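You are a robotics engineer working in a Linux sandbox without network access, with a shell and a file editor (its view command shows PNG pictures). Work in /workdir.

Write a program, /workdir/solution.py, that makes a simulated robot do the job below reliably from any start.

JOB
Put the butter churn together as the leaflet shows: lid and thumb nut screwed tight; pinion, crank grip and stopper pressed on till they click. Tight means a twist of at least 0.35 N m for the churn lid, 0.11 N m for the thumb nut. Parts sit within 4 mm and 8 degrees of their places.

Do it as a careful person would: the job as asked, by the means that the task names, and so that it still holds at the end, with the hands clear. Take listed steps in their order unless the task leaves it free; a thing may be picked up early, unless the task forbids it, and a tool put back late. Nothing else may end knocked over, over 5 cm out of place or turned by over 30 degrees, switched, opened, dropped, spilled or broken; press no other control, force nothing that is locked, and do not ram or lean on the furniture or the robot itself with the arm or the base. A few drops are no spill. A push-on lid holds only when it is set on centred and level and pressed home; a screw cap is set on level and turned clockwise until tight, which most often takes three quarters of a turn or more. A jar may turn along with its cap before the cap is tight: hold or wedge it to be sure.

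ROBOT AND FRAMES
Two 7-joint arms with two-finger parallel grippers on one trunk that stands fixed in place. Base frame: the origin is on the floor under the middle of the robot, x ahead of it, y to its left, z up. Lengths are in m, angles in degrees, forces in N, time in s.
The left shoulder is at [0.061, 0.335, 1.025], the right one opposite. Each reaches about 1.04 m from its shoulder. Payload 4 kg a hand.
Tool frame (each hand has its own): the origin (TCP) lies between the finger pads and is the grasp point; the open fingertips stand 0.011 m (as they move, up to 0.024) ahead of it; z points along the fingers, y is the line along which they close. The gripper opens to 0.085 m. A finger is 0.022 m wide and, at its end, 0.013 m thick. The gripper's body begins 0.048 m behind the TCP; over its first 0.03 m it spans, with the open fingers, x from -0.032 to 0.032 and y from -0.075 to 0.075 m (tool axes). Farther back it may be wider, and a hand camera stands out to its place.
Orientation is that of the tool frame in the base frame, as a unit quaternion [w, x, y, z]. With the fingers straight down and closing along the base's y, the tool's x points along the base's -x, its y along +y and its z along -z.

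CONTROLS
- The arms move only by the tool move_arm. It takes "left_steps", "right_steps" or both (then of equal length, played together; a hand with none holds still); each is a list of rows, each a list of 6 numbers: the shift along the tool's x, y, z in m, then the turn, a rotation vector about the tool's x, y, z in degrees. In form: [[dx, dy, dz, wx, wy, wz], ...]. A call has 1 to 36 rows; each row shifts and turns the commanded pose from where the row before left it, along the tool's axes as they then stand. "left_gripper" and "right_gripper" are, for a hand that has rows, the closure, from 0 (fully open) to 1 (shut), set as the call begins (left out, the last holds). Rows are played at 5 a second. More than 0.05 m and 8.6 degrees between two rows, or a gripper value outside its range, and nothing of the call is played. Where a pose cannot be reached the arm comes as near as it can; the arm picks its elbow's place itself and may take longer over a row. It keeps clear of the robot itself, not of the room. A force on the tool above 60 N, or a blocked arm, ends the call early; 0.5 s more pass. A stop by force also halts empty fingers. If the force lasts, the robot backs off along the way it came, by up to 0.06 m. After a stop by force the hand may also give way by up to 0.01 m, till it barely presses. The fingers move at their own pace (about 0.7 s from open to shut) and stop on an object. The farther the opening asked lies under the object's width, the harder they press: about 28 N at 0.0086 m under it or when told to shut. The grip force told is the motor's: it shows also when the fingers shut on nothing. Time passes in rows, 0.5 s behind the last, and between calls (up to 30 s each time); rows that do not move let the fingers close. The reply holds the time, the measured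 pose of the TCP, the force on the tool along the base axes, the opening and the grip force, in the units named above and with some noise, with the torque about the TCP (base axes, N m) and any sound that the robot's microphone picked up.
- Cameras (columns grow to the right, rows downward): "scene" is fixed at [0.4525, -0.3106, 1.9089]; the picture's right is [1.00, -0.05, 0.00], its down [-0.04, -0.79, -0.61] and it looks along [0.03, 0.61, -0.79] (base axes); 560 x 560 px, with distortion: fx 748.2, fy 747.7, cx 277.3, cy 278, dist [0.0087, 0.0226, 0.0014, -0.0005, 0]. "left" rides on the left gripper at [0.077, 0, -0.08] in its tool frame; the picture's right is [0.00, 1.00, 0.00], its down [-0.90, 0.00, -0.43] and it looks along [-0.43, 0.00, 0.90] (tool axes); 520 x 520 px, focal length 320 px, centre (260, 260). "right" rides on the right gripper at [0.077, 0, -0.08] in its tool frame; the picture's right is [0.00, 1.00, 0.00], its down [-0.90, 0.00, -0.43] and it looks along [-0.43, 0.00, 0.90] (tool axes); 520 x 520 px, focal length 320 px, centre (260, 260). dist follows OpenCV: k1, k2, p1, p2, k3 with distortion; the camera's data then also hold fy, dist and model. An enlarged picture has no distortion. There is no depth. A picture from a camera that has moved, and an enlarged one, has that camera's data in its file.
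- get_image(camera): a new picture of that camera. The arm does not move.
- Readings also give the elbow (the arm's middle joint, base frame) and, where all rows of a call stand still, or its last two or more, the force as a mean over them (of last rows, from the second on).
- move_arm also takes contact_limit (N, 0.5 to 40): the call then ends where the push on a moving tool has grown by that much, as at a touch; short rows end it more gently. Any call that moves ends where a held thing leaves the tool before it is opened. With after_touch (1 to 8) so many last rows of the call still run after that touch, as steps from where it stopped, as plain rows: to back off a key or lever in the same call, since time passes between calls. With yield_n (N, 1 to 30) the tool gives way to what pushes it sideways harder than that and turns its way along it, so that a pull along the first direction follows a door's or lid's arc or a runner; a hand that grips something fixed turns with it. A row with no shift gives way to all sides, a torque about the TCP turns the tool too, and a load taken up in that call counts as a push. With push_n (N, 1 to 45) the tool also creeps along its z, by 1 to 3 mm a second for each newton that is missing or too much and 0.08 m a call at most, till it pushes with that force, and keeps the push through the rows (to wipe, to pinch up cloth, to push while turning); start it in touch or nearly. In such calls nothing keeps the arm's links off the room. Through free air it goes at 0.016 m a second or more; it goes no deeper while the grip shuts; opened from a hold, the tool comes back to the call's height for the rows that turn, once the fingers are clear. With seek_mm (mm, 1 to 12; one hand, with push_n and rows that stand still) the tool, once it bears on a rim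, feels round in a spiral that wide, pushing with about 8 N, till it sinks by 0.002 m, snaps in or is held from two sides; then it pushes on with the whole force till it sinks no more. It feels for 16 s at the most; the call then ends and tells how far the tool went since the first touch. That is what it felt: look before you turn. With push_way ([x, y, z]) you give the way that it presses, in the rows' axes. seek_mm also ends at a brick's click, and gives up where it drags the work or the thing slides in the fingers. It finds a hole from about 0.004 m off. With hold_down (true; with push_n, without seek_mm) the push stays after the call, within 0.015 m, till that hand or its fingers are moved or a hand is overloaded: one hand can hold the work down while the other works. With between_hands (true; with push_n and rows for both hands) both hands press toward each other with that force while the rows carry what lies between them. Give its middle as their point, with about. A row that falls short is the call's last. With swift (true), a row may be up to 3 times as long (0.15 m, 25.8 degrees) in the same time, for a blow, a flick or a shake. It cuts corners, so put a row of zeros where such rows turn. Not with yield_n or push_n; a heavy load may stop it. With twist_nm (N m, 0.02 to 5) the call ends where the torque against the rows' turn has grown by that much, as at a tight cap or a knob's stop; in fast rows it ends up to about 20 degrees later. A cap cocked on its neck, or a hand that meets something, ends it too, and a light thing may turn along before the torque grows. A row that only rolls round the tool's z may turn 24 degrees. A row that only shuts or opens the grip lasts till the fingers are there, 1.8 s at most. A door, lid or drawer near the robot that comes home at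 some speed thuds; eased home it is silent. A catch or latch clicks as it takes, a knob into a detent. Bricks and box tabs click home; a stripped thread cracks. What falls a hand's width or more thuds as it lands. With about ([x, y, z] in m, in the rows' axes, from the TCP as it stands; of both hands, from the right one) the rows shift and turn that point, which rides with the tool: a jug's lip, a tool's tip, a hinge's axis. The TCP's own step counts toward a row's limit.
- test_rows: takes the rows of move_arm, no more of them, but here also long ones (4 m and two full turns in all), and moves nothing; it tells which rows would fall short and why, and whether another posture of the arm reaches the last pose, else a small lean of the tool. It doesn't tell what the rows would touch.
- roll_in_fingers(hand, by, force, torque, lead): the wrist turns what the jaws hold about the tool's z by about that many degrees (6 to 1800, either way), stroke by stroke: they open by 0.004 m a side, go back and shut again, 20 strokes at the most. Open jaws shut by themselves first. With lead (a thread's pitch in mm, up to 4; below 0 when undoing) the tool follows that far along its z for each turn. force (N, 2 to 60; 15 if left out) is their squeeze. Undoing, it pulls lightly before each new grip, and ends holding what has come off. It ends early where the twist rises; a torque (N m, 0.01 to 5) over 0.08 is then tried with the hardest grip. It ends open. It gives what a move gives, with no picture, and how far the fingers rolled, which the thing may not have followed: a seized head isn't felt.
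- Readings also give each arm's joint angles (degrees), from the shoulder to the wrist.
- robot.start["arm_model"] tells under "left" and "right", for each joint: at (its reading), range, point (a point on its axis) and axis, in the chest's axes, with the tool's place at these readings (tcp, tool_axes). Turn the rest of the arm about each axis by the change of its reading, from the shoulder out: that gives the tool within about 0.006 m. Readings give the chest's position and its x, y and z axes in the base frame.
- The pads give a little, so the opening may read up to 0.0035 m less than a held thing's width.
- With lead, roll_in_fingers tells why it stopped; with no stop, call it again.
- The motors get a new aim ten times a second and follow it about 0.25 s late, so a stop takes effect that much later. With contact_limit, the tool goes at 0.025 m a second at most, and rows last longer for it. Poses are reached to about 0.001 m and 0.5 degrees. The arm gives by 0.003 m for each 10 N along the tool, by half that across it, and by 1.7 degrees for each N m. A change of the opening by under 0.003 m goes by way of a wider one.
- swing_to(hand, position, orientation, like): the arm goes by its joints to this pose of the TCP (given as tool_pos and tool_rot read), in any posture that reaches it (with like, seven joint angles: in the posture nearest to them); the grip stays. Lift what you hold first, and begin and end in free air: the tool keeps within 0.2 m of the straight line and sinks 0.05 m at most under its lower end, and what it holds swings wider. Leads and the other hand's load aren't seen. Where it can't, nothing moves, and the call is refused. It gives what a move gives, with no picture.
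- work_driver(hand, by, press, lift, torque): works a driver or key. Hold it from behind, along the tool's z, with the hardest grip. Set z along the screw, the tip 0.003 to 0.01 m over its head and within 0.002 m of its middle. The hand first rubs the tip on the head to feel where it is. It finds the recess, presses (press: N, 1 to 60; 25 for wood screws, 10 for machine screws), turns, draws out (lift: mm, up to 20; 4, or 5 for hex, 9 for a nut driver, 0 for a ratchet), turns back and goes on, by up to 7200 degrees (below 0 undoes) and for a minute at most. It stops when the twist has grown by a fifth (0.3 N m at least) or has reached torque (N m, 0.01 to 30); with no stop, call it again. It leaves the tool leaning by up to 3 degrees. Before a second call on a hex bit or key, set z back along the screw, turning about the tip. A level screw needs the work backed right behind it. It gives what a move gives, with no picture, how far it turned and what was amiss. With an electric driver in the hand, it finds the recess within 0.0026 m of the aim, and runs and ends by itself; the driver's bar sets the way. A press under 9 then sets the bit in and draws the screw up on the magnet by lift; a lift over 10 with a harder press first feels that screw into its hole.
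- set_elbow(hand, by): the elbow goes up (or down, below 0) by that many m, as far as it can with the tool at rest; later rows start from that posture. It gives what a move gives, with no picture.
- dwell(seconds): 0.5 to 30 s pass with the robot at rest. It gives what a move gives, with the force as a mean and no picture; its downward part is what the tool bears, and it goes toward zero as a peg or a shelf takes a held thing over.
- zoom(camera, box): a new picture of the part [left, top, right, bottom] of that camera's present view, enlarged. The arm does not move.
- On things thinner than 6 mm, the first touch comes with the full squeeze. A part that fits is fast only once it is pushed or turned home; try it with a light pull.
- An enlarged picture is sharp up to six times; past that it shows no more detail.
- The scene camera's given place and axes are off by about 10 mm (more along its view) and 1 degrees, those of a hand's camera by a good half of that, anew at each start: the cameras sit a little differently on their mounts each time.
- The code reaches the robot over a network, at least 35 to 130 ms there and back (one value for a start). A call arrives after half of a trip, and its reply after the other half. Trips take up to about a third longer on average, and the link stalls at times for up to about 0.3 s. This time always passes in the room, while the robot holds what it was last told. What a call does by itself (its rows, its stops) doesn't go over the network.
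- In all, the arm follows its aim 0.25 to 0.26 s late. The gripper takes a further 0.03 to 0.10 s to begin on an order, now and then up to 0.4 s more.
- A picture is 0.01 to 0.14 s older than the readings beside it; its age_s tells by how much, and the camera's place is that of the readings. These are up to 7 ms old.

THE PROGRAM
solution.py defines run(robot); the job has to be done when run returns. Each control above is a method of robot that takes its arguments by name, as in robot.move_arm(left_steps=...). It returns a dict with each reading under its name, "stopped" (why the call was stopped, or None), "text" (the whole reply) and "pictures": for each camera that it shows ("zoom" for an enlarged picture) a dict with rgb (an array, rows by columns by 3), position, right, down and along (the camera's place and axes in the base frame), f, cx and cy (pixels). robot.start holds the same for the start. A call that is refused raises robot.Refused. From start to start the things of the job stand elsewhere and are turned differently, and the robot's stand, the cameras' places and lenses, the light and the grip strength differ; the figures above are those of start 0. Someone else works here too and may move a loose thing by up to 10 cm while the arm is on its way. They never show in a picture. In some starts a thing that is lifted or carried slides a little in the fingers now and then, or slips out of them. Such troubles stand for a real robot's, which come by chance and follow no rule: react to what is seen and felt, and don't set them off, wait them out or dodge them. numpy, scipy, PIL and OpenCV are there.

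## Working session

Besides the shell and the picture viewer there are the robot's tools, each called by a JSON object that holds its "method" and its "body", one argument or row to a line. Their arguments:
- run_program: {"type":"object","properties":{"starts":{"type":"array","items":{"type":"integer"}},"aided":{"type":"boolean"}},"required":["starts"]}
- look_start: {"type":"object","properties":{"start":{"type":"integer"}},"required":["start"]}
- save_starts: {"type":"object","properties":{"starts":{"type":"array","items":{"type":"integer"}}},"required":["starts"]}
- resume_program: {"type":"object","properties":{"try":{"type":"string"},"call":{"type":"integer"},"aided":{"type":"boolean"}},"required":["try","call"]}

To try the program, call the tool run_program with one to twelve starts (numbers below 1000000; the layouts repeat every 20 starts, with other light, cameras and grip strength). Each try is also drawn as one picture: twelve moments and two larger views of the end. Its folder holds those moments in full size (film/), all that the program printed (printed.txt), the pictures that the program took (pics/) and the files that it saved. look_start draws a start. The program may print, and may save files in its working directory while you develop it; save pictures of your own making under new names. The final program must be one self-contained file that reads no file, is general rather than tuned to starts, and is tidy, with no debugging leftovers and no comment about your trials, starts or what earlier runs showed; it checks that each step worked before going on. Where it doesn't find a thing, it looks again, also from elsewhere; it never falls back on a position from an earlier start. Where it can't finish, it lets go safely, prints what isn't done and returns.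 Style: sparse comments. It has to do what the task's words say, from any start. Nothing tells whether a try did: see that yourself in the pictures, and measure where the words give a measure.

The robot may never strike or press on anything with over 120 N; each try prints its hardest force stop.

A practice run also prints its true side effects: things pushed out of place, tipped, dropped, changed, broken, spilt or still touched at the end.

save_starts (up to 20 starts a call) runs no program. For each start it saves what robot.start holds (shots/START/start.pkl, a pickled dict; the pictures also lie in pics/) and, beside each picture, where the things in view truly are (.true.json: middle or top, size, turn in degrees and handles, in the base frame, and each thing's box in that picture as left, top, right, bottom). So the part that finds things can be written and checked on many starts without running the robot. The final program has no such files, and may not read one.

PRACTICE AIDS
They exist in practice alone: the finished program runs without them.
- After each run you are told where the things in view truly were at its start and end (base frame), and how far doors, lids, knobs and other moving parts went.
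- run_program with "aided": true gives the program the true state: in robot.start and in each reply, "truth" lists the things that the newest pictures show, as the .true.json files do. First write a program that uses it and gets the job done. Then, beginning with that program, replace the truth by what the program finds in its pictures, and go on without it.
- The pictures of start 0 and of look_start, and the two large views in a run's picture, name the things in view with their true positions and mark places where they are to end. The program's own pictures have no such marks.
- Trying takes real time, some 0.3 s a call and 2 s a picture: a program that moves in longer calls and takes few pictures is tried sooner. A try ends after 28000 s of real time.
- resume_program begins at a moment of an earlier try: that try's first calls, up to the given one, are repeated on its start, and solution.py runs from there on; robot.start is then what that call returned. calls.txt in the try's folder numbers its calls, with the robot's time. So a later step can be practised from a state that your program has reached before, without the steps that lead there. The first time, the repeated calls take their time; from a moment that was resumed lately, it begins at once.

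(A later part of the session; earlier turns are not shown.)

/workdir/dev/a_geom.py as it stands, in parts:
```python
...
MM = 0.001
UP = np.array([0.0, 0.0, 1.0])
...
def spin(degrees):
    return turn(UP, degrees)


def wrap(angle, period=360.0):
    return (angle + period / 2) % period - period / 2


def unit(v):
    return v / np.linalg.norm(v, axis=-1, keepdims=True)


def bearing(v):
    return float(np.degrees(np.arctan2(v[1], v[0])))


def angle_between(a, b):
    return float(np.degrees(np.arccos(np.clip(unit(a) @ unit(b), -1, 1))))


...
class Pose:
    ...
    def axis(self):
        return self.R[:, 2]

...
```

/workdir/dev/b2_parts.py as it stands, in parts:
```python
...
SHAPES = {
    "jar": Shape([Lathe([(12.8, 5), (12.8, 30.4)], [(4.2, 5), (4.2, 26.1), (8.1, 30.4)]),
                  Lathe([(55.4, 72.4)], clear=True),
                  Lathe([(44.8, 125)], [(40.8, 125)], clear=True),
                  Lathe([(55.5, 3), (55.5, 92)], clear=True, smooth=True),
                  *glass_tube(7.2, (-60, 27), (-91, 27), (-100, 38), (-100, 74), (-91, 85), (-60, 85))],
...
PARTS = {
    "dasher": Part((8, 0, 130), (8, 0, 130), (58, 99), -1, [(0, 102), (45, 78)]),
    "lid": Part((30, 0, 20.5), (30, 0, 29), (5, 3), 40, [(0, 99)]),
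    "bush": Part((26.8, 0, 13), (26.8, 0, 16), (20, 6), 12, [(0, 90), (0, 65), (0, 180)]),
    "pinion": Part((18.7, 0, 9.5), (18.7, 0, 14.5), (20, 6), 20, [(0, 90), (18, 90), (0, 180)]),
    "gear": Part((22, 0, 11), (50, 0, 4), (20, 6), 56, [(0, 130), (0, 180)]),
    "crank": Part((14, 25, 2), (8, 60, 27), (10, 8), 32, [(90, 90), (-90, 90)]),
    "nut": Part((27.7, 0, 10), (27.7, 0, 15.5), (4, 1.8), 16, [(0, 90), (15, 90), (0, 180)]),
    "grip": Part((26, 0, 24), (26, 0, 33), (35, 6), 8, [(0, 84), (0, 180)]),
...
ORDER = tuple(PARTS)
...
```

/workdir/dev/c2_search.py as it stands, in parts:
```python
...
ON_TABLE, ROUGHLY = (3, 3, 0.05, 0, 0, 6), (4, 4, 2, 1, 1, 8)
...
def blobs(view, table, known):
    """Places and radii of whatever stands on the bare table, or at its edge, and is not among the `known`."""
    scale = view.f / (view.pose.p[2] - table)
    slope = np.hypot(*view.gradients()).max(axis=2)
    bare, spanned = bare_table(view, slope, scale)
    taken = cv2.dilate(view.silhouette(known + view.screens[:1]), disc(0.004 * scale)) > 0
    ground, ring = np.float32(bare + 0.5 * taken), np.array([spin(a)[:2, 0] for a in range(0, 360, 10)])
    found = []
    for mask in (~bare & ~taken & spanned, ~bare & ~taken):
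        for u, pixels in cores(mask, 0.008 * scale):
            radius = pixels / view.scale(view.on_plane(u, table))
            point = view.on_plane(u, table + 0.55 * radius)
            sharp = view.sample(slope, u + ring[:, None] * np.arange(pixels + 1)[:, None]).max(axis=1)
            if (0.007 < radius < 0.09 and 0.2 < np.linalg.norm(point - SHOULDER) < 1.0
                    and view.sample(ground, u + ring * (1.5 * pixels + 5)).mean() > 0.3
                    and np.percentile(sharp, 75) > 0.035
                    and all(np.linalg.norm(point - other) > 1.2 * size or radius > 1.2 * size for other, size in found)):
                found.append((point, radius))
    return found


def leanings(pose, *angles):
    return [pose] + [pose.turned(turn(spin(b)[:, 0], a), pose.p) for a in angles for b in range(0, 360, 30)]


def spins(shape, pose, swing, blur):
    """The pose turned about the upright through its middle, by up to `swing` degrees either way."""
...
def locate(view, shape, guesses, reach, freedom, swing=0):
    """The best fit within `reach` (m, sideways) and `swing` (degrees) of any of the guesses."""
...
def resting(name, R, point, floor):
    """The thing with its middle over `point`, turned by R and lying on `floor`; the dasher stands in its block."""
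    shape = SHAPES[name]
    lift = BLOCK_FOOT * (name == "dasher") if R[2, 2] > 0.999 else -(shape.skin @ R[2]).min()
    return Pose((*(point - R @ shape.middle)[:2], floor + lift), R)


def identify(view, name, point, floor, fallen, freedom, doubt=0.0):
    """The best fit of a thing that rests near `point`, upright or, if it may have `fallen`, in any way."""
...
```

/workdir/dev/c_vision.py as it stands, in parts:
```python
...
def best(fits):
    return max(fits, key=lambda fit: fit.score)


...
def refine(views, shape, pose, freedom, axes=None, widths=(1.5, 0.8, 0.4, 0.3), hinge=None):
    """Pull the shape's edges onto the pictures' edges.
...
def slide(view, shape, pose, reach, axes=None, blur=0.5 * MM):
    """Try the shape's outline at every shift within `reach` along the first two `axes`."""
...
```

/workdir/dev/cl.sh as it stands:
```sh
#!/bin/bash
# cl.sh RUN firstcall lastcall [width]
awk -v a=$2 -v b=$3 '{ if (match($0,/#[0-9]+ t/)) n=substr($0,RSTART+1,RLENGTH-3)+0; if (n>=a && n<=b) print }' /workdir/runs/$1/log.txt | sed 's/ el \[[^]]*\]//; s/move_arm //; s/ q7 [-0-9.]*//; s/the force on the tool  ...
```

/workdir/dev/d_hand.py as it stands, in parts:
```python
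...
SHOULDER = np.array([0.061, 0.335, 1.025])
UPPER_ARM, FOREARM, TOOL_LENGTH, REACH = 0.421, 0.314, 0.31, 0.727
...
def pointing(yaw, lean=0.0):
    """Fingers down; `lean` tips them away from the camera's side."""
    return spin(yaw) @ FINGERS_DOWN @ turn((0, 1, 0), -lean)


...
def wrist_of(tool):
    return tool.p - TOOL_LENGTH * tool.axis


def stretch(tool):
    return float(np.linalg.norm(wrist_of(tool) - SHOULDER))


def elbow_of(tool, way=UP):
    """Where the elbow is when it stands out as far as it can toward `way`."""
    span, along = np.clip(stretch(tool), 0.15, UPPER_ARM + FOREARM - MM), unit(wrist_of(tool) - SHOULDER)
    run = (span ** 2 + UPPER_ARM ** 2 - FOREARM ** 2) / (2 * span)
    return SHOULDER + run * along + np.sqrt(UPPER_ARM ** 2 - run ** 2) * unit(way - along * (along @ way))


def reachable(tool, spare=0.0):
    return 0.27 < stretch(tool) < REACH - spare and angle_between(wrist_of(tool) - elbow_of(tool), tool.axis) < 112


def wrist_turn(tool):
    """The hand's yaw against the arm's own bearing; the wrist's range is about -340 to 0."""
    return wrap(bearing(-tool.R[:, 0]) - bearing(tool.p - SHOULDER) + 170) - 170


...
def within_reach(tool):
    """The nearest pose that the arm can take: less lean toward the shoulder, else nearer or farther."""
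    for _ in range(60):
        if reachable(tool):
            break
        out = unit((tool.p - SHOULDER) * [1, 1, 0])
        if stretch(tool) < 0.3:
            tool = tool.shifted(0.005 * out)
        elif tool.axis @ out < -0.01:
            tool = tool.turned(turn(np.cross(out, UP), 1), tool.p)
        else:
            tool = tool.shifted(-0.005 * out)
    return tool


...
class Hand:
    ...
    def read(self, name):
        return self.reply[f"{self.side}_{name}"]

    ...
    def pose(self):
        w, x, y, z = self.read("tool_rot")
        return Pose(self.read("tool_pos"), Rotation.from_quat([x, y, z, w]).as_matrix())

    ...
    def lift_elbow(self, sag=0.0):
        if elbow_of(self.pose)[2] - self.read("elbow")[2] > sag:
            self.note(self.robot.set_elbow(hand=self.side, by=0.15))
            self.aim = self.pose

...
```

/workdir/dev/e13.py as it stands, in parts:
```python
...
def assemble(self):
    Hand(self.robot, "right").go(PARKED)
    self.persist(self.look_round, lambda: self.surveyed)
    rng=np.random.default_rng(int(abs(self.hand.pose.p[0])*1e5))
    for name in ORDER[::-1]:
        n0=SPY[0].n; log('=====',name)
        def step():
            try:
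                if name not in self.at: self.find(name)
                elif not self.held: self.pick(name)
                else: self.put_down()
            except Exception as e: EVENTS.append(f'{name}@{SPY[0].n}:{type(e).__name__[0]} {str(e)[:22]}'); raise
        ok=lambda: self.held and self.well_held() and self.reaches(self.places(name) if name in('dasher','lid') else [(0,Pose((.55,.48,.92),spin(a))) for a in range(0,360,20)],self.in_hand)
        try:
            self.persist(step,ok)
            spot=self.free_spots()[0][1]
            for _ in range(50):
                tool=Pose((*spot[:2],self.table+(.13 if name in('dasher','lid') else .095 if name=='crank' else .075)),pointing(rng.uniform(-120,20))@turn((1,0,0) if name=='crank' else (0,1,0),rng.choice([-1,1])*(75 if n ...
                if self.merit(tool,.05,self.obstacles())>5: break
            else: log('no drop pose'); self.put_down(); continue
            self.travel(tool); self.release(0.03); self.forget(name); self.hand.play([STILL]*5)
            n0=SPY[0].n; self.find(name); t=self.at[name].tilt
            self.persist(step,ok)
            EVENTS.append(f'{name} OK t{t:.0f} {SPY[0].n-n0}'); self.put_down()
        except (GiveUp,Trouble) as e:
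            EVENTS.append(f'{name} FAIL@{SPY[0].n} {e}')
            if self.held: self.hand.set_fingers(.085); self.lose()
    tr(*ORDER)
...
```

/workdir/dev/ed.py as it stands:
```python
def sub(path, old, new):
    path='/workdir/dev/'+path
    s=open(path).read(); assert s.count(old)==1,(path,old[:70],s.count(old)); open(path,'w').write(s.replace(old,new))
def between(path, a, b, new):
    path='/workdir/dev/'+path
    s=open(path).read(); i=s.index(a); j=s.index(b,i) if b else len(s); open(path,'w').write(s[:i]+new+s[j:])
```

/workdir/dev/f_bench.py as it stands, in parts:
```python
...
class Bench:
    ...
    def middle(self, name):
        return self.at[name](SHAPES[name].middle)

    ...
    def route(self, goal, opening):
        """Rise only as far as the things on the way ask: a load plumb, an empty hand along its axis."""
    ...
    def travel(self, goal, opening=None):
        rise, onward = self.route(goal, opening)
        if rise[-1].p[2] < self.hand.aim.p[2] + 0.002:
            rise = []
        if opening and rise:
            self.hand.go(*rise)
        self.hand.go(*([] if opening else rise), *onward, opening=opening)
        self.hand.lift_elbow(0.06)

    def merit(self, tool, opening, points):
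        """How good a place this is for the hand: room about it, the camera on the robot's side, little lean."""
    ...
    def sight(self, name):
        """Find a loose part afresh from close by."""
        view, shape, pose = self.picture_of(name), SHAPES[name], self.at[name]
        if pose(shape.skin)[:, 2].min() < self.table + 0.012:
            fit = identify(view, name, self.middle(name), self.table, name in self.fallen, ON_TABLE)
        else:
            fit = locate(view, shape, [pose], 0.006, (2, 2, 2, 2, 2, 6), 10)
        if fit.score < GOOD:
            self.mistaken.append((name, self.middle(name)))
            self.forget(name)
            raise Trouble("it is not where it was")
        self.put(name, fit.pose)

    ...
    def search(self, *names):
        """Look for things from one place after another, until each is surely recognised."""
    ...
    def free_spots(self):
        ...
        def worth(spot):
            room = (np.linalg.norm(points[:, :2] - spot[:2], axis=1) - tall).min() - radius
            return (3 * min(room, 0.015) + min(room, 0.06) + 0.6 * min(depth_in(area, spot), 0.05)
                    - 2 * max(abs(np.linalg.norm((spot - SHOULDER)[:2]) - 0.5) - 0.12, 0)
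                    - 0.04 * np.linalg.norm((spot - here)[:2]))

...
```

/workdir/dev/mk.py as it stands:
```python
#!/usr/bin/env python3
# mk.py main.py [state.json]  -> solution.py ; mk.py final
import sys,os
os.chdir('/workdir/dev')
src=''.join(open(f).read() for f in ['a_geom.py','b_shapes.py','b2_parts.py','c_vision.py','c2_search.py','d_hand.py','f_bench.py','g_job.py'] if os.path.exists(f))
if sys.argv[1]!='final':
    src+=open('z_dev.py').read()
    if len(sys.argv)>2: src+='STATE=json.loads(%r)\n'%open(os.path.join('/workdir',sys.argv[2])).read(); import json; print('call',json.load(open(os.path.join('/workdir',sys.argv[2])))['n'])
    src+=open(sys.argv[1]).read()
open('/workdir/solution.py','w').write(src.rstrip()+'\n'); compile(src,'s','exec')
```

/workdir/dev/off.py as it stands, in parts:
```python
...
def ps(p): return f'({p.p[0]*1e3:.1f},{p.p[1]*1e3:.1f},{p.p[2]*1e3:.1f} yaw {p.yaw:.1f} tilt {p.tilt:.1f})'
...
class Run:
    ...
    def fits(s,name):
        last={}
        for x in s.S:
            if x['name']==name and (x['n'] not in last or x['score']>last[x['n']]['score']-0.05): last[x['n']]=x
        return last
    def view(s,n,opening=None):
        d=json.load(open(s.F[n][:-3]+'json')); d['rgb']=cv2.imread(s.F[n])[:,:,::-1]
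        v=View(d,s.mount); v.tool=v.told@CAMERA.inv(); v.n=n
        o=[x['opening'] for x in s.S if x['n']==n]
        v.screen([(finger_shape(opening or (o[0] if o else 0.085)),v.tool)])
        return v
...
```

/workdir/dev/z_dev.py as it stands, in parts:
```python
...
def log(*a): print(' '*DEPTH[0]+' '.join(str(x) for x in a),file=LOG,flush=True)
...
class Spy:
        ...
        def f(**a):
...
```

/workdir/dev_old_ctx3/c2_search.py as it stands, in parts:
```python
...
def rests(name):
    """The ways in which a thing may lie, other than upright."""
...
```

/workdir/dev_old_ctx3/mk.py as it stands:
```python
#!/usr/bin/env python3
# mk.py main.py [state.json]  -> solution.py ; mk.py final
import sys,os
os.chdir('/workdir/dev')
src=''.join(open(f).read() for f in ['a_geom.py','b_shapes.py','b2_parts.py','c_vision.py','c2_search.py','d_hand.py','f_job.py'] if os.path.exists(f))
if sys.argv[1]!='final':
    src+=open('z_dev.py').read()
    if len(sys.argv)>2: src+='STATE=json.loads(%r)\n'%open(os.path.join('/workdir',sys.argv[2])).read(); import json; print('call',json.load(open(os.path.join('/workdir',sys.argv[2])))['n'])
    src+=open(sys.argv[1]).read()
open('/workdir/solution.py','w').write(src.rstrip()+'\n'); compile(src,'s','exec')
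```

View /workdir/v/a.png

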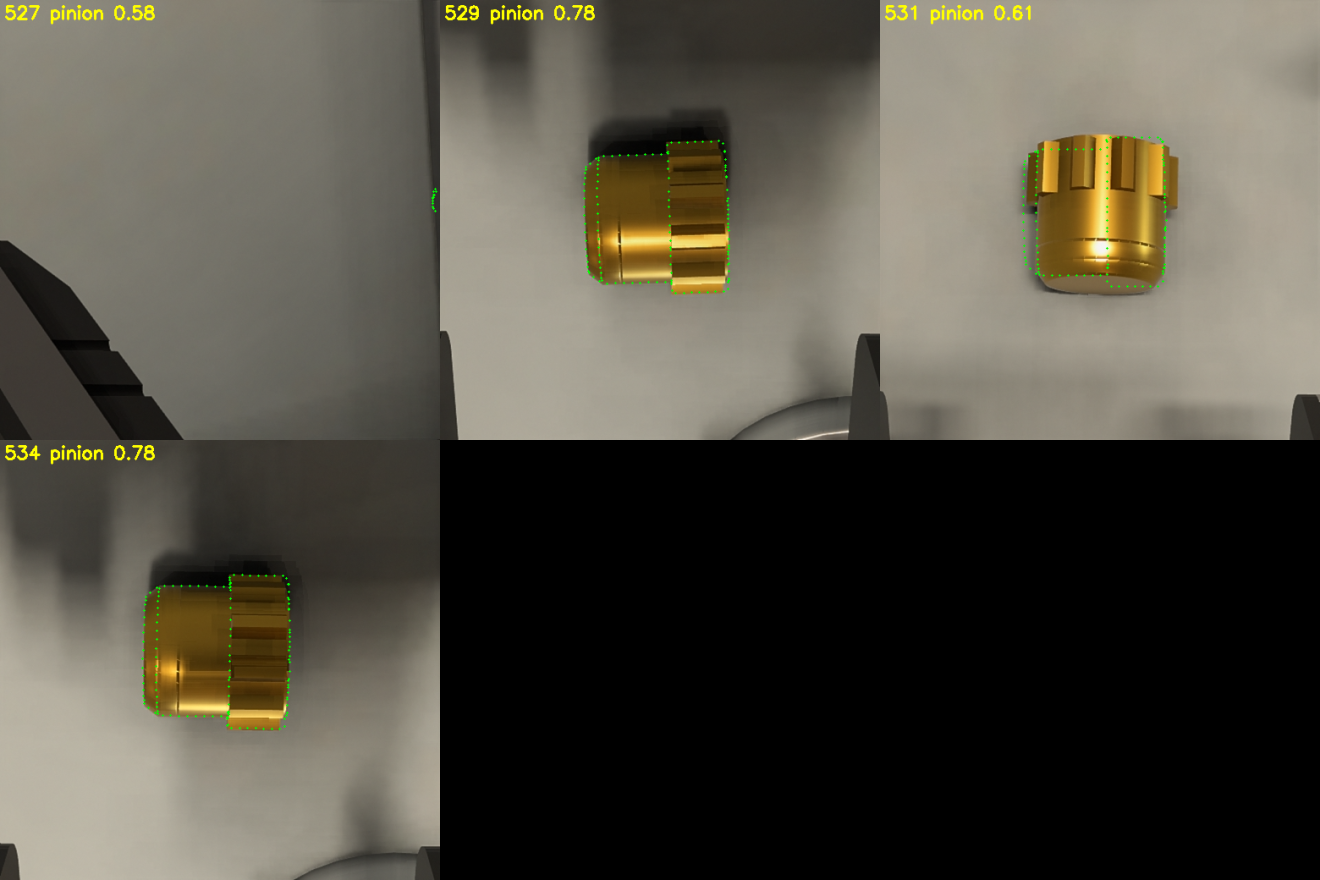

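```bash
cd /workdir; dev/cl.sh 030_start21 395 462 200 | grep "scan\|AT\|TRUTH\|!\|gripper: 0.55" | cut -c1-170 | head -24; echo; grep -n "#44[2-9] " runs/030_start23/log.txt | cut -c1-260; dev/cl.sh 030_start23 440 444 | grep AT;  dev/ov.py 030_start21 412 424
```

```text
  scan dasher:0.40@440,728,t103#403 dasher:0.30@437,726,t103#405
  scan
  scan
  AT dasher (412.7,801.4,782.6 yaw 110.6 tilt 103.3) mid [0.44   0.7275 0.764 ]
  TRUTH churn dasher [0.438, 0.729, 0.77] -166.0 tilt 90 [0.729, 0.81]
 TRUTH churn dasher [0.438, 0.729, 0.77] -166.0 tilt 90 [0.729, 0.81]
! pick Trouble('it is not where it was')
  scan dasher:0.33@439,728,t101#421
  scan dasher:0.35@441,725,t78#431 dasher:0.35@442,727,t102#432
  scan dasher:0.39@442,728,t103#442 dasher:0.27@437,726,t103#444
  scan
  scan
  AT dasher (416.1,802.8,781.5 yaw 108.6 tilt 103.0) mid [0.442  0.7282 0.7633]
  TRUTH churn dasher [0.438, 0.729, 0.77] -166.0 tilt 90 [0.729, 0.81]
 TRUTH churn dasher [0.438, 0.729, 0.77] -166.0 tilt 90 [0.729, 0.81]
! pick Trouble('it is not where it was')
  scan dasher:0.29@439,728,t101#464

294: #443 t703.6 move_arm {steps: 21, gripper: 0.482} (225.5,449.4,825.0 yaw -1.1 tilt 19.9) F [-0.7, 0.3, -0.3] Tz 0.04 w 0.0445 q7 -5.1 el [0.19, 0.48, 1.4]
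299:  #445 t706.5 move_arm {steps: 6} (257.2,449.4,914.7 yaw -1.1 tilt 19.9) F [0.3, -0.2, -0.3] Tz -0.01 w 0.0445 q7 5.1 el [0.14, 0.43, 1.42]
300:  #446 t710.6 move_arm {steps: 9, gripper: 0.0} (238.9,450.0,955.6 yaw 4.0 tilt 13.6) F [1.5, 0.8, -0.7] Tz -0.02 w 0.0851 q7 -28.6 el [0.05, 0.59, 1.36] the left upper arm leant on something, up to 24 N stopped in row 4 (left hand): the arm was blocked (u
306:  #447 t712.4 move_arm {steps: 9, gripper: 0.0} (237.1,448.9,970.0 yaw 5.5 tilt 11.6) F [-0.4, 0.6, 0.7] Tz 0.02 w 0.0851 q7 -24.8 el [0.02, 0.56, 1.37] the left upper arm leant on something, up to 36 N stopped in row 3 (left hand): the arm was blocked; th
312: #448 t720.3 move_arm {steps: 36, gripper: 0.576} (447.8,374.1,874.8 yaw -152.8 tilt 19.7) F [0.5, -0.8, 0.0] Tz 0.0 w 0.036 q7 73.3 el [0.29, 0.63, 1.2]
313: #449 t724.9 move_arm {steps: 24, gripper: 0.576} (541.3,349.7,857.5 yaw 129.8 tilt 23.5) F [0.6, -0.5, 0.2] Tz -0.02 w 0.036 q7 175.6 el [0.33, 0.64, 0.94] left hand out of reach, approached as far as the arm can: row 18 (row 18: joint 7 at its end (1 is 
```

View /workdir/v/a.png

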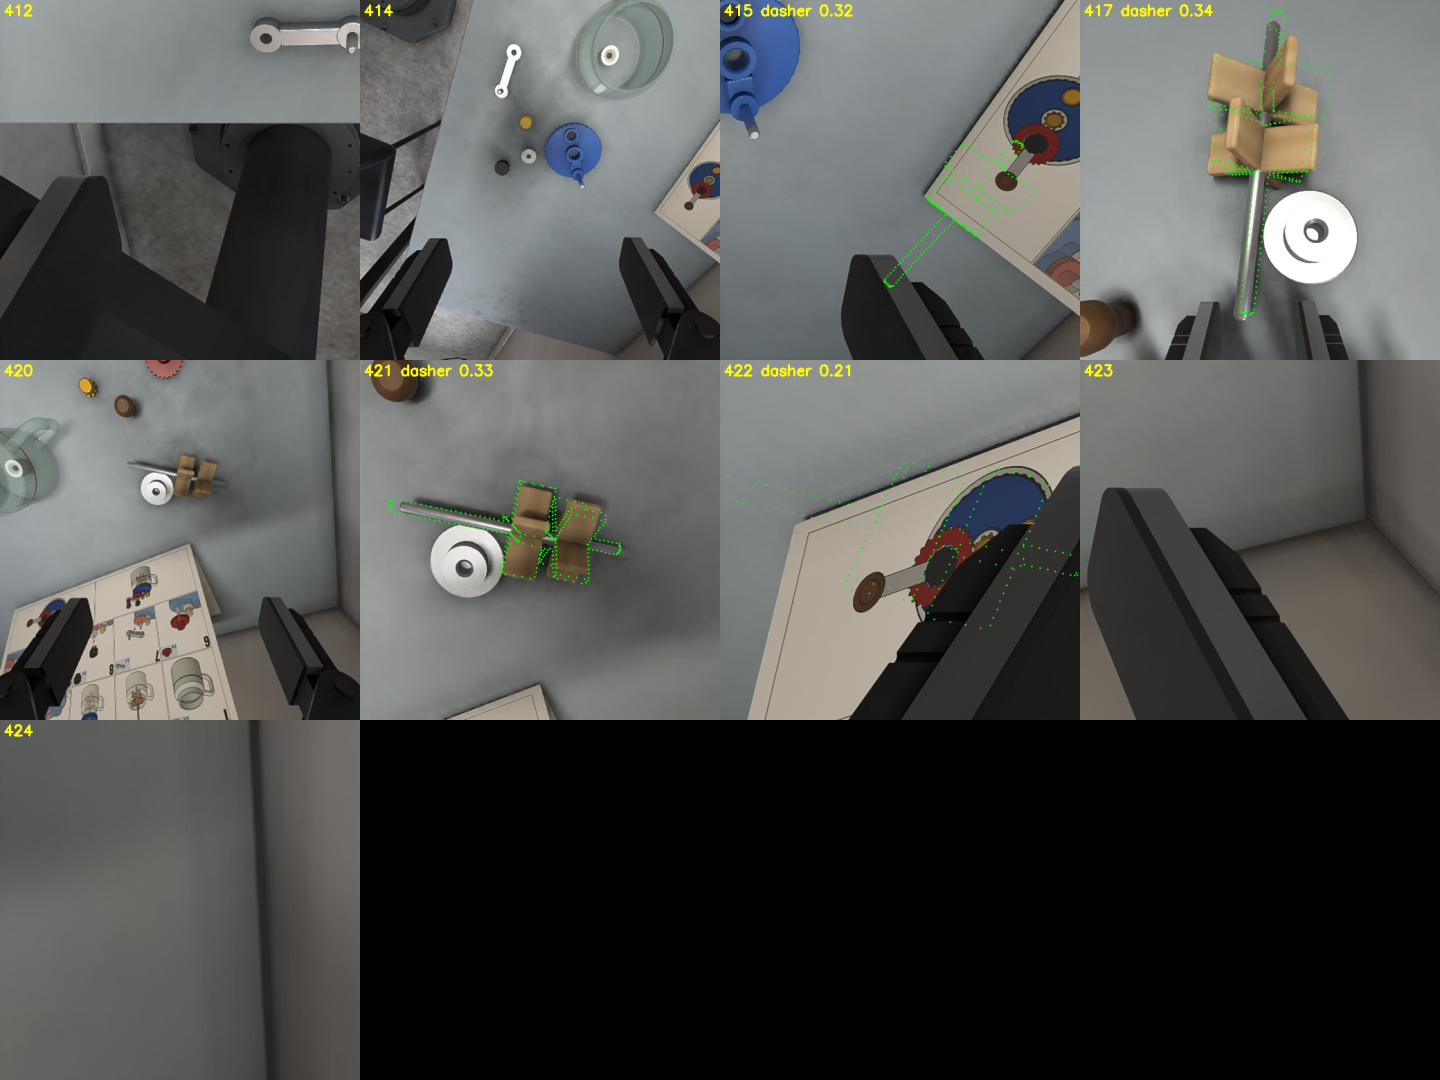

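```bash
cd /workdir; python3 - <<'E'
exec(open('/workdir/dev/ed.py').read())
sub('b2_parts.py','[(0, 102), (45, 78)]','[(0, 102), (45, 78), (22, 90), (-22, 90)]')
sub('b2_parts.py','16, [(0, 90), (15, 90), (0, 180)]','16, [(0, 90), (15, 90), (0, 63), (15, 63), (0, 180)]')
sub('b2_parts.py','[(0, 130), (0, 180)]','[(0, 130), (0, 90), (0, 180)]')
sub('c2_search.py','0.2 < np.linalg.norm(point - SHOULDER) < 1.0','0.25 < distance_out(point) < 0.96')
between('d_hand.py','def stretch(tool):','def elbow_of','''def distance_out(point):
    return float(np.linalg.norm((point - SHOULDER)[:2]))


def stretch(tool):
    return float(np.linalg.norm(wrist_of(tool) - SHOULDER))


''')
sub('d_hand.py','''    return 0.27 < stretch(tool) < REACH - spare and angle_between(wrist_of(tool) - elbow_of(tool), tool.axis) < 112
''','''    return (distance_out(wrist_of(tool)) > 0.26 and stretch(tool) < REACH - spare
            and angle_between(wrist_of(tool) - elbow_of(tool), tool.axis) < 112)
''')
sub('d_hand.py','        if stretch(tool) < 0.3:\n','        if distance_out(wrist_of(tool)) < 0.3:\n')
sub('f_bench.py','abs(np.linalg.norm((spot - SHOULDER)[:2]) - 0.5)','abs(distance_out(spot) - 0.5)')
sub('f_bench.py','''        if pose(shape.skin)[:, 2].min() < self.table + 0.012:
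            fit = identify(view, name, self.middle(name), self.table, name in self.fallen, ON_TABLE)
        else:
            fit = locate(view, shape, [pose], 0.006, (2, 2, 2, 2, 2, 6), 10)
''','''        fits, on_table = [], pose(shape.skin)[:, 2].min() < self.table + 0.012
        if on_table:
            fits.append(identify(view, name, self.middle(name), self.table, name in self.fallen, ON_TABLE))
        if pose.tilt > 30 or not on_table:
            fits.append(locate(view, shape, [pose], 0.006, (2, 2, 2, 2, 2, 6), 10))
        fit = best(fits)
''')
sub('f_bench.py','''        rise, onward = self.route(goal, opening)
''','''        self.hand.lift_elbow(0.06)
        rise, onward = self.route(goal, opening)
''')
E
cat > dev/t25.py <<'E'
exec(open('/workdir/dev/off.py').read())
for tag,n,name,pt in (('030_start23',531,'pinion',(.429,.702,.75)),('030_start21',417,'dasher',(.44,.728,.77)),('030_start21',421,'dasher',(.44,.728,.77)),('030_start23',153,'nut',(.531,.306,.75)),('030_start23',161,'nut',(.531,.306,.75)),('030_start25',198,'nut',(.621,.293,.75))):
    r=Run(tag); v=r.view(n); t=time.time(); f=identify(v,name,np.array(pt),.74,True,ON_TABLE); print(tag,n,name,ps(f.pose),round(f.score,2),round(bearing(f.pose.axis)),round(time.time()-t,1))
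r=Run('030_start23'); v=r.view(531); sh=SHAPES['pinion']
for R in PARTS['pinion'].rests[:2]:
    g=resting('pinion',R,np.array((.429,.702,.75)),.74); reach=.004+.6*sh.reach; blur=np.clip(reach / 16, 0.5 * MM, max(MM, sh.reach / 30))
    st=sorted([slide(v,sh,p,reach,blur=blur) for p in spins(sh,g,180,blur)],key=lambda s:-s.score)
    print([(round(bearing(s.pose.axis)),round(s.score,2),round(refine([v],sh,s.pose,ROUGHLY,widths=(1.5,1,.7,.4,.3)).score,2)) for s in st[:12]])
E
python3 dev/t25.py
```

```text
030_start23 531 pinion (422.7,709.0,750.0 yaw 46.7 tilt 90.0) 0.6 -43 0.8
030_start21 417 dasher (420.4,804.4,769.2 yaw -166.9 tilt 90.4) 0.54 -76 5.7
030_start21 421 dasher (420.4,804.0,769.3 yaw -167.3 tilt 90.6) 0.65 -76 5.0
030_start23 153 nut (524.7,315.0,747.7 yaw -19.7 tilt 62.9) 0.87 -50 1.3
030_start23 161 nut (524.2,315.3,747.5 yaw -19.7 tilt 62.8) 0.67 -50 1.1
030_start25 198 nut (616.5,301.4,747.0 yaw -28.7 tilt 62.6) 0.85 -59 1.1
[(-47, 0.39, 0.58), (140, 0.35, 0.55), (131, 0.34, 0.57), (-37, 0.32, 0.48), (-28, 0.31, 0.43), (121, 0.3, 0.4), (-56, 0.29, 0.49), (149, 0.27, 0.44), (-131, 0.27, 0.71), (-140, 0.25, 0.71), (112, 0.22, 0.32), (-19, 0.2, 0.29)]
[(131, 0.34, 0.58), (-47, 0.34, 0.6), (-37, 0.33, 0.47), (140, 0.32, 0.55), (-28, 0.32, 0.43), (121, 0.3, 0.38), (-131, 0.27, 0.74), (-140, 0.26, 0.73), (-56, 0.25, 0.47), (149, 0.25, 0.41), (112, 0.22, 0.33), (-19, 0.2, 0.34)]
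```

```bash
cd /workdir; python3 - <<'E'
exec(open('/workdir/dev/ed.py').read())
between('c2_search.py','    ways = [(leanings(upright','def shows_hue','''    guesses, play = (leanings(upright, 3.2), ROUGHLY) if fallen and name == "dasher" else ([upright], freedom)
    reach = max(0.004 + 0.6 * shape.reach, doubt)
    lying = [resting(name, spin(yaw) @ R, point, floor) for R in (PARTS[name].rests if fallen else ())
             for yaw in range(0, 360, 90)]
    return best([locate(view, shape, guesses, reach, play, 180)]
                + [locate(view, shape, [pose], reach, ROUGHLY, 48) for pose in lying])


''')
E
python3 dev/t25.py | head -6
python3 - <<'E'
s=open('/workdir/dev/e13.py').read()
s=s.replace("for name in ORDER[::-1]:","for name in 'crank nut pinion crank gear lid dasher'.split():").replace("75 if name=='crank'","68 if name=='crank'")
s=s.replace("except (GiveUp,Trouble) as e:","except (GiveUp,Trouble) as e:\n            self.hand.lift_elbow()")
open('/workdir/dev/e14.py','w').write(s)
E
dev/mk.py e14.py; rm -rf runs/030_start2[015]/pics
```

```text
030_start23 531 pinion (435.9,709.2,750.1 yaw -46.2 tilt 89.7) 0.74 -135 2.3
030_start21 417 dasher (446.5,699.9,767.8 yaw 15.5 tilt 89.4) 0.52 104 8.9
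030_start21 421 dasher (420.4,804.0,769.3 yaw -167.3 tilt 90.6) 0.65 -76 7.3
030_start23 153 nut (524.7,315.0,747.7 yaw -19.8 tilt 62.9) 0.87 -50 2.4
030_start23 161 nut (524.2,315.3,747.5 yaw -19.7 tilt 62.8) 0.67 -50 3.0
030_start25 198 nut (616.5,301.4,747.0 yaw -28.5 tilt 62.6) 0.85 -59 2.6
```

{"method": "run_program", "body": {
  "starts": [20,21,23,25],
  "aided": true
}}

```text
start 20: the program ran to its end; ended at 845 s after 349 calls; force stops 0; side effects: none; picture: runs/031_start20/film.png
truly, at the start (base frame, m): churn jar middle [0.559, 0.545, 0.802], turned -41.0 degrees; churn dasher middle [0.431, 0.673, 0.829], turned 10.0 degrees; shaft bush middle [0.323, 0.51, 0.75], turned 50.0 degrees; drive gear middle [0.275, 0.688, 0.752], turned 51.0 degrees; churn crank middle [0.519, 0.332, 0.756], turned -53.0 degrees; churn lid middle [0.679, 0.374, 0.782], turned -22.0 degrees; pinion gear middle [0.406, 0.561, 0.75], turned 73.0 degrees; thumb nut middle [0.602, 0.255, 0.751], turned 55.0 degrees; crank grip middle [0.802, 0.265, 0.762], turned 57.0 degrees; stopper middle [0.377, 0.773, 0.754], turned 35.0 degrees; dasher block middle [0.431, 0.673, 0.754], turned 10.0 degrees; churn leaflet middle [0.736, 0.722, 0.873], turned -66.0 degrees
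truly, at the end (base frame, m): churn jar middle [0.559, 0.545, 0.802], turned -41.0 degrees; churn dasher middle [0.428, 0.676, 0.829], turned 15.0 degrees; shaft bush middle [0.323, 0.51, 0.75], turned 50.0 degrees; drive gear middle [0.272, 0.688, 0.752], turned -15.0 degrees; churn crank middle [0.519, 0.334, 0.756], turned 144.0 degrees; churn lid middle [0.676, 0.336, 0.782], turned -38.0 degrees; pinion gear middle [0.397, 0.553, 0.75], turned 47.0 degrees; thumb nut middle [0.414, 0.477, 0.751], turned 163.0 degrees; crank grip middle [0.802, 0.265, 0.762], turned 57.0 degrees; stopper middle [0.377, 0.773, 0.754], turned 35.0 degrees; dasher block middle [0.431, 0.673, 0.754], turned 10.0 degrees
The churn is put together.
crank OK t0 29; nut@119:T out of reach; nut@125:T out of reach; nut OK t63 39; pinion OK t0 13; gear OK t0 25; lid OK t0 10; dasher@307:T it does not stay in pl; dasher@315:T it does not stay in pl; dasher@322:T it does not stay in pl; dasher OK t101 82

start 21: the program ran to its end; ended at 677 s after 341 calls; force stops 0; side effects: none; picture: runs/031_start21/film.png
truly, at the start (base frame, m): churn jar middle [0.516, 0.508, 0.802], turned -27.0 degrees; churn dasher middle [0.478, 0.706, 0.829], turned 63.0 degrees; shaft bush middle [0.437, 0.431, 0.75], turned 46.0 degrees; drive gear middle [0.308, 0.642, 0.752], turned 51.0 degrees; churn crank middle [0.533, 0.284, 0.756], turned -44.0 degrees; churn lid middle [0.701, 0.391, 0.782], turned -45.0 degrees; pinion gear middle [0.339, 0.543, 0.75], turned 77.0 degrees; thumb nut middle [0.651, 0.267, 0.751], turned 40.0 degrees; crank grip middle [0.79, 0.261, 0.762], turned 10.0 degrees; stopper middle [0.451, 0.785, 0.754], turned 11.0 degrees; dasher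 block middle [0.478, 0.706, 0.754], turned 63.0 degrees
truly, at the end (base frame, m): churn jar middle [0.516, 0.508, 0.802], turned -27.0 degrees; churn dasher middle [0.412, 0.707, 0.771], turned 88.0 degrees; shaft bush middle [0.437, 0.431, 0.75], turned 46.0 degrees; drive gear middle [0.308, 0.643, 0.752], turned 79.0 degrees; churn crank middle [0.508, 0.323, 0.756], turned 136.0 degrees; churn lid middle [0.689, 0.302, 0.782], turned -41.0 degrees; pinion gear middle [0.387, 0.623, 0.75], turned 77.0 degrees; thumb nut middle [0.609, 0.343, 0.751], turned 60.0 degrees; crank grip middle [0.79, 0.261, 0.762], turned 10.0 degrees; stopper middle [0.451, 0.785, 0.754], turned 11.0 degrees
The churn is put together.
crank@68:L it left the fingers; nut@98:T the fingers missed it; nut@101:T it is not where it was; nut OK t90 35; pinion OK t91 42; gear OK t0 24; lid OK t0 11; dasher OK t102 38

start 23: the program ran to its end; ended at 807 s after 364 calls; force stops 0; side effects: churn dasher on the floor; picture: runs/031_start23/film.png
truly, at the start (base frame, m): churn jar middle [0.5, 0.498, 0.802], turned -43.0 degrees; churn dasher middle [0.504, 0.675, 0.829], turned 28.0 degrees; shaft bush middle [0.323, 0.487, 0.75], turned 31.0 degrees; drive gear middle [0.276, 0.625, 0.752], turned 40.0 degrees; churn crank middle [0.583, 0.3, 0.756], turned -61.0 degrees; churn lid middle [0.716, 0.381, 0.782], turned -35.0 degrees; pinion gear middle [0.402, 0.657, 0.75], turned 23.0 degrees; thumb nut middle [0.517, 0.287, 0.751], turned 30.0 degrees; crank grip middle [0.617, 0.214, 0.762], turned 52.0 degrees; stopper middle [0.472, 0.752, 0.754], turned 75.0 degrees; dasher block middle [0.504, 0.675, 0.754], turned 28.0 degrees; churn leaflet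 middle [0.806, 0.634, 0.873], turned -41.0 degrees
truly, at the end (base frame, m): churn jar middle [0.497, 0.498, 0.802], turned -44.0 degrees; churn dasher middle [0.259, 0.103, 0.034], turned -160.0 degrees; shaft bush middle [0.323, 0.487, 0.75], turned 31.0 degrees; drive gear middle [0.295, 0.635, 0.752], turned -51.0 degrees; churn crank middle [0.576, 0.316, 0.756], turned 135.0 degrees; churn lid middle [0.677, 0.376, 0.782], turned -38.0 degrees; pinion gear middle [0.395, 0.634, 0.75], turned 35.0 degrees; thumb nut middle [0.355, 0.576, 0.751], turned -103.0 degrees; crank grip middle [0.617, 0.214, 0.762], turned 52.0 degrees; stopper middle [0.472, 0.752, 0.754], turned 75.0 degrees
The churn is put together.
crank OK t90 26; nut@120:T stopped in row 9 (left; nut@122:T stopped in row 2 (left; nut OK t180 49; pinion OK t179 49; crank OK t0 29; gear OK t0 22; lid@294:T it is not where it was; lid OK t0 13; dasher FAIL@363 it is nowhere to be seen

start 25: the program ran to its end; ended at 752 s after 362 calls; force stops 0; side effects: none; picture: runs/031_start25/film.png
truly, at the start (base frame, m): churn jar middle [0.577, 0.522, 0.802], turned -26.0 degrees; churn dasher middle [0.409, 0.611, 0.829], turned 72.0 degrees; shaft bush middle [0.459, 0.426, 0.75], turned 28.0 degrees; drive gear middle [0.305, 0.648, 0.752], turned 33.0 degrees; churn crank middle [0.539, 0.301, 0.756], turned -50.0 degrees; churn lid middle [0.683, 0.368, 0.782], turned -27.0 degrees; pinion gear middle [0.349, 0.521, 0.75], turned 49.0 degrees; thumb nut middle [0.61, 0.241, 0.751], turned 29.0 degrees; crank grip middle [0.82, 0.335, 0.762], turned 49.0 degrees; stopper middle [0.328, 0.719, 0.754], turned 75.0 degrees; dasher block middle [0.409, 0.611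, 0.754], turned 72.0 degrees; churn leaflet middle [0.697, 0.76, 0.873], turned -47.0 degrees
truly, at the end (base frame, m): churn jar middle [0.577, 0.523, 0.802], turned -26.0 degrees; churn dasher middle [0.293, 0.566, 0.765], turned -86.0 degrees; shaft bush middle [0.459, 0.426, 0.75], turned 28.0 degrees; drive gear middle [0.424, 0.499, 0.752], turned 30.0 degrees; churn crank middle [0.515, 0.553, 0.751], turned 31.0 degrees; churn lid middle [0.687, 0.339, 0.782], turned -34.0 degrees; pinion gear middle [0.605, 0.259, 0.75], turned 114.0 degrees; thumb nut middle [0.544, 0.359, 0.751], turned 60.0 degrees; crank grip middle [0.82, 0.335, 0.762], turned 49.0 degrees; stopper middle [0.328, 0.719, 0.754], turned 75.0 degrees; dasher block middle [0.408, 0.611, 0.754], turned 71.0 degrees
The churn is put together.
crank FAIL@60 out of reach; nut OK t0 11; pinion OK t91 67; crank@201:T stopped in row 35 (lef; crank@203:T stopped in row 1 (left; crank@205:T stopped in row 1 (left; crank@207:T stopped in row 1 (left; crank@209:T stopped in row 1 (left; crank@211:T stopped in row 1 (left; crank@213:T stopped in row 1 (left; crank@215:T out of reach; crank@217:T out of reach; crank@219:T out of reach; crank FAIL@220 out of reach; gear@222:T stopped in row 6 (left; gear@224:T stopped in row 2 (left; gear@226:T stopped in row 4 (left; gear@228:T stopped in row 9 (left; gear@246:T out of reach; gear@248:T stopped in row 10 (lef; gear@250:T out of reach; gear OK t0 31; lid OK t0 12; dasher@302:T it is not where it was; dasher OK t78 24; dasher FAIL@360 stopped in row 23 (left hand): the arm was blocked (upper arm on something outside); the commanded pose is now the measured one
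```

```bash
cd /workdir; grep -n "leant\|reach\|blocked\|would meet" runs/031*/log.txt | grep '#' | sed 's/runs.031_//; s/log.txt//; s/ F \[[^]]*\] Tz [-0-9.]*//; s/move_arm //; s/the commanded pose is now the measured one//; s/left hand out of reach, approached as far as the arm can/OOR/' | cut -c1-290 | head -40
```

```text
start20/:146:  #64 t107.6 set_elbow {hand: left, by: 0.15} (534.7,356.9,834.5 yaw -10.8 tilt 67.9) w 0.0448 q7 -175.3 el [0.21, -0.06, 1.01] OOR: row 1
start20/:149:  #67 t116.7 set_elbow {hand: left, by: 0.15} (560.9,358.7,1050.5 yaw -16.2 tilt 0.0) w 0.0849 q7 -148.1 el [0.25, 0.28, 1.39] OOR: row 1
start20/:424: #117 t230.8 set_elbow {hand: left, by: 0.15} (381.5,430.1,801.3 yaw -109.3 tilt 51.9) w 0.0505 q7 -171.5 el [0.22, -0.01, 1.21] OOR: row 1
start20/:449: #119 t234.3 {steps: 3, contact_limit: 6} (381.5,430.1,801.4 yaw -109.3 tilt 51.9) w 0.0505 q7 -171.4 el [0.22, -0.01, 1.21] OOR: row 1 (row 1: the arm would meet the other arm; short by 0.012 m and 0.0 degrees)
start20/:452: #120 t235.3 set_elbow {hand: left, by: 0.15} (381.5,430.1,801.4 yaw -109.3 tilt 51.9) w 0.0505 q7 -171.4 el [0.22, -0.01, 1.21] OOR: row 1
start20/:455: #123 t239.3 set_elbow {hand: left, by: 0.15} (382.0,429.0,801.7 yaw -109.7 tilt 51.9) w 0.0505 q7 -173.9 el [0.22, -0.02, 1.21] OOR: row 1
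start20/:480: #125 t242.9 {steps: 3, contact_limit: 6} (382.0,430.0,801.6 yaw -109.7 tilt 51.9) w 0.0505 q7 -174.1 el [0.22, -0.01, 1.21] OOR: row 1 (row 1: the arm would meet the other arm; short by 0.012 m and 0.0 degrees)
start20/:483: #126 t243.8 set_elbow {hand: left, by: 0.15} (381.9,430.1,801.6 yaw -109.7 tilt 51.9) w 0.0505 q7 -174.1 el [0.22, -0.01, 1.21] OOR: row 1
start20/:692:#196 t379.5 set_elbow {hand: left, by: 0.15} (275.5,689.7,815.3 yaw -71.1 tilt 62.2) w 0.0212 q7 -173.9 el [0.44, 0.2, 1.16] OOR: row 1
start20/:697:  #199 t383.1 set_elbow {hand: left, by: 0.15} (275.4,689.7,815.3 yaw -71.1 tilt 62.2) w 0.0512 q7 -173.8 el [0.44, 0.2, 1.16] OOR: row 1
start20/:1167: #301 t683.9 set_elbow {hand: left, by: 0.15} (335.3,520.1,813.0 yaw -89.9 tilt 40.1) w 0.0299 q7 -170.0 el [0.31, 0.27, 1.36] OOR: row 1
start21/:439: #143 t258.2 set_elbow {hand: left, by: 0.15} (639.8,286.6,768.0 yaw -29.3 tilt 34.4) w 0.0466 q7 -116.5 el [0.35, 0.48, 1.29] OOR: row 1
start21/:707: #194 t347.5 set_elbow {hand: left, by: 0.15} (367.3,547.9,816.1 yaw -92.7 tilt 61.6) w 0.0189 q7 -174.6 el [0.36, 0.13, 1.24] OOR: row 1
start21/:711: #197 t352.3 set_elbow {hand: left, by: 0.15} (369.2,549.4,774.0 yaw -92.7 tilt 61.6) w 0.0389 q7 -174.2 el [0.36, 0.07, 1.16] OOR: row 1
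start21/:778:#231 t421.1 set_elbow {hand: left, by: 0.15} (308.5,642.6,814.7 yaw -64.4 tilt 62.1) w 0.0211 q7 -166.3 el [0.41, 0.31, 1.26] OOR: row 1
start23/:113:  #54 t95.3 set_elbow {hand: left, by: 0.15} (595.1,335.8,834.5 yaw -25.8 tilt 67.8) w 0.0439 q7 -173.8 el [0.2, -0.07, 1.04] OOR: row 1
start23/:116:  #57 t104.9 set_elbow {hand: left, by: 0.15} (624.9,335.8,1050.8 yaw -19.3 tilt 0.1) w 0.0851 q7 -150.2 el [0.31, 0.28, 1.36] OOR: row 1
start23/:446: #120 t255.8 {steps: 31, gripper: 0.415} (515.4,424.3,907.0 yaw 105.0 tilt 50.9) w 0.0499 q7 85.4 el [0.16, 0.71, 1.17] the left upper arm leant on something, up to 35 N stopped in row 9 (left hand): the arm was blocked (upper arm on something outside); 
start23/:449: #121 t258.8 set_elbow {hand: left, by: 0.15} (515.5,425.7,906.7 yaw 105.3 tilt 51.1) w 0.0499 q7 129.8 el [0.25, 0.57, 1.32] the left upper arm leant on something, up to 13 N
start23/:450: #122 t263.1 {steps: 28, gripper: 0.415} (519.0,407.2,905.9 yaw 107.0 tilt 50.6) w 0.0499 q7 84.7 el [0.16, 0.71, 1.18] the left upper arm leant on something, up to 60 N stopped in row 2 (left hand): the arm was blocked (upper arm on something outside); 
start23/:821: #197 t428.9 set_elbow {hand: left, by: 0.15} (542.5,284.9,808.6 yaw -33.4 tilt 42.4) w 0.0187 q7 -6.6 el [0.32, 0.38, 1.35] OOR: row 1
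start23/:877:  #223 t486.9 set_elbow {hand: left, by: 0.15} (576.0,314.8,835.8 yaw -21.3 tilt 67.8) w 0.0439 q7 -175.3 el [0.19, -0.07, 1.02] OOR: row 1
start23/:880:  #226 t496.3 set_elbow {hand: left, by: 0.15} (604.5,314.6,1048.8 yaw -21.5 tilt 0.3) w 0.085 q7 -148.3 el [0.29, 0.27, 1.37] OOR: row 1
start23/:989:#264 t592.0 set_elbow {hand: left, by: 0.15} (295.1,634.7,815.0 yaw -79.6 tilt 61.9) w 0.0215 q7 -14.1 el [0.41, 0.22, 1.23] OOR: row 1
start23/:1278:#363 t801.7 set_elbow {hand: left, by: 0.15} (439.1,600.1,1080.9 yaw -135.0 tilt 0.2) w 0.0852 q7 160.2 el [0.16, 0.48, 1.41] OOR: row 1
start25/:107:  #57 t96.6 set_elbow {hand: left, by: 0.15} (545.4,340.7,835.2 yaw -16.7 tilt 67.9) w 0.0439 q7 -174.8 el [0.19, -0.07, 1.02] OOR: row 1
start25/:109:  #59 t101.4 {steps: 15, gripper: 0.0} (558.8,341.1,944.5 yaw -17.6 tilt 33.9) w 0.085 q7 -116.9 el [0.29, -0.02, 1.08] OOR: row 7 (row 7: the arm would meet the other arm; short by 0.017 m and 5.0 degrees)
start25/:113:#60 t102.3 set_elbow {hand: left, by: 0.15} (558.9,341.0,944.1 yaw -17.6 tilt 34.0) w 0.085 q7 -116.9 el [0.29, -0.02, 1.08] OOR: row 1
start25/:116: #61 t103.2 set_elbow {hand: left, by: 0.15} (558.9,341.0,944.1 yaw -17.6 tilt 33.9) w 0.085 q7 -116.9 el [0.29, -0.02, 1.08] OOR: row 1
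start25/:127:#70 t117.6 set_elbow {hand: left, by: 0.15} (609.8,241.9,803.0 yaw -50.1 tilt 0.3) w 0.0268 q7 -124.5 el [0.36, 0.23, 1.3] OOR: row 1
start25/:912: #201 t393.9 {steps: 36, gripper: 0.647} (467.0,562.6,874.6 yaw 160.1 tilt 6.8) w 0.0304 q7 175.7 el [0.15, 0.7, 1.2] the left upper arm leant on something, up to 28 N stopped in row 35 (left hand): the arm was blocked; 
start25/:915: #202 t394.9 set_elbow {hand: left, by: 0.15} (466.9,562.8,874.7 yaw 160.1 tilt 6.7) w 0.0304 q7 175.7 el [0.15, 0.7, 1.2] OOR: row 1 the left upper arm leant on something, up to 9 N
start25/:916: #203 t395.8 {steps: 13, gripper: 0.647} (468.3,561.7,877.6 yaw 158.9 tilt 6.8) w 0.0304 q7 175.5 el [0.15, 0.71, 1.19] the left upper arm leant on something, up to 26 N stopped in row 1 (left hand): the arm was blocked (upper arm on something outside); 
start25/:919: #204 t396.8 set_elbow {hand: left, by: 0.15} (468.4,561.6,877.7 yaw 158.9 tilt 6.8) w 0.0304 q7 175.5 el [0.15, 0.71, 1.19] OOR: row 1 the left upper arm leant on something, up to 8 N
start25/:920: #205 t397.7 {steps: 13, gripper: 0.647} (468.7,560.0,881.1 yaw 157.8 tilt 7.0) w 0.0304 q7 175.6 el [0.15, 0.72, 1.17] the left upper arm leant on something, up to 27 N stopped in row 1 (left hand): the arm was blocked (upper arm on something outside); 
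start25/:923: #206 t398.7 set_elbow {hand: left, by: 0.15} (468.7,560.0,881.1 yaw 157.8 tilt 6.9) w 0.0304 q7 175.6 el [0.15, 0.72, 1.17] OOR: row 1 the left upper arm leant on something, up to 14 N
start25/:924: #207 t399.6 {steps: 13, gripper: 0.647} (469.4,560.4,883.8 yaw 157.3 tilt 7.1) w 0.0304 q7 175.5 el [0.15, 0.71, 1.17] the left upper arm leant on something, up to 31 N stopped in row 1 (left hand): the arm was blocked; 
start25/:927: #208 t400.6 set_elbow {hand: left, by: 0.15} (469.4,560.5,883.8 yaw 157.3 tilt 7.1) w 0.0304 q7 175.5 el [0.15, 0.71, 1.17] OOR: row 1 the left upper arm leant on something, up to 7 N
start25/:928: #209 t401.5 {steps: 13, gripper: 0.647} (470.5,559.7,885.4 yaw 156.0 tilt 7.3) w 0.0304 q7 175.8 el [0.16, 0.72, 1.15] the left forearm leant on something, up to 24 N stopped in row 1 (left hand): the arm was blocked (forearm on something outside); 
start25/:931: #210 t402.5 set_elbow {hand: left, by: 0.15} (470.5,559.7,885.4 yaw 156.0 tilt 7.3) w 0.0304 q7 175.8 el [0.16, 0.72, 1.15] OOR: row 1 the left forearm leant on something, up to 7 N
```

```bash
cd /workdir; cat > dev/t24.py <<'E'
exec(open('/workdir/dev/off.py').read())
import re
rows=[]
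def wt(tool,f):
    h=tool.R.T@np.cross(f,tool.axis); return wrap(-np.degrees(np.arctan2(h[0],h[1]))+170)-170
for f in sorted(glob.glob('/workdir/runs/02[5-8]*/log.txt')+glob.glob('/workdir/runs/03*/log.txt')):
    for l in open(f):
        m=re.search(r'#(\d+) t\S+ (\w+) .*\(([-\d.]+),([-\d.]+),([-\d.]+) yaw ([-\d.]+) tilt ([-\d.]+)\) F.* q7 ([-\d.]+) el \[([^\]]*)\]',l)
        if not m or m[2]!='move_arm': continue
        p=np.array([float(m[i]) for i in (3,4,5)])/1e3; yaw,tilt=float(m[6]),float(m[7]); el=np.array(eval(m[9]))
        if tilt<15 or tilt>60: continue
        c=[pointing(yaw,s*tilt) for s in(1,-1)]
        e=[abs(np.linalg.norm(p-TOOL_LENGTH*R[:,2]-el)-FOREARM) for R in c]
        if min(e)>.015: continue
        t=Pose(p,c[int(np.argmin(e))]); w=wrist_of(t); a=wt(t,w-SHOULDER); u=wt(t,w-elbow_of(t)); q=-180-float(m[8])
        al=unit(w-SHOULDER); up=unit(UP-al*al[2]); side=np.cross(up,al); d=el-SHOULDER
        rows.append((wrap(u-a),wrap(q-a),wrist_turn(t),q,a,np.degrees(np.arctan2(d@side,d@up)),np.degrees(np.arctan2(-t.axis@side,-t.axis@up)),'leant' in l or 'reach' in l))
im=np.full((600,1500,3),255,'uint8')
for r in rows:
    col=(0,0,255) if r[7] else (255,0,0); s=3 if r[7] else 1
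    cv2.circle(im,(300+int(r[0]*1.5),int(300-r[1]*1.5)),s,col,-1)
    cv2.circle(im,(1100+int(r[4]*1.3),int(300-r[6]*3)),s,col if r[7] else (0,150,0) if abs(r[3]+180)<168 else (255,0,255),-1)
for k in range(-4,5):
    cv2.line(im,(300+k*68,0),(300+k*68,600),(220,220,220)); cv2.line(im,(0,300+k*68),(600,300+k*68),(220,220,220)); cv2.line(im,(620,300+k*90),(1150,300+k*90),(220,220,220)); cv2.line(im,(1100-(k+4)*58,0),(1100-(k+4)*58,600),(220,220,220))
cv2.imwrite('/workdir/v/a.png',im[:,:1150])
E
python3 dev/t24.py
```

```text
(no output)
```

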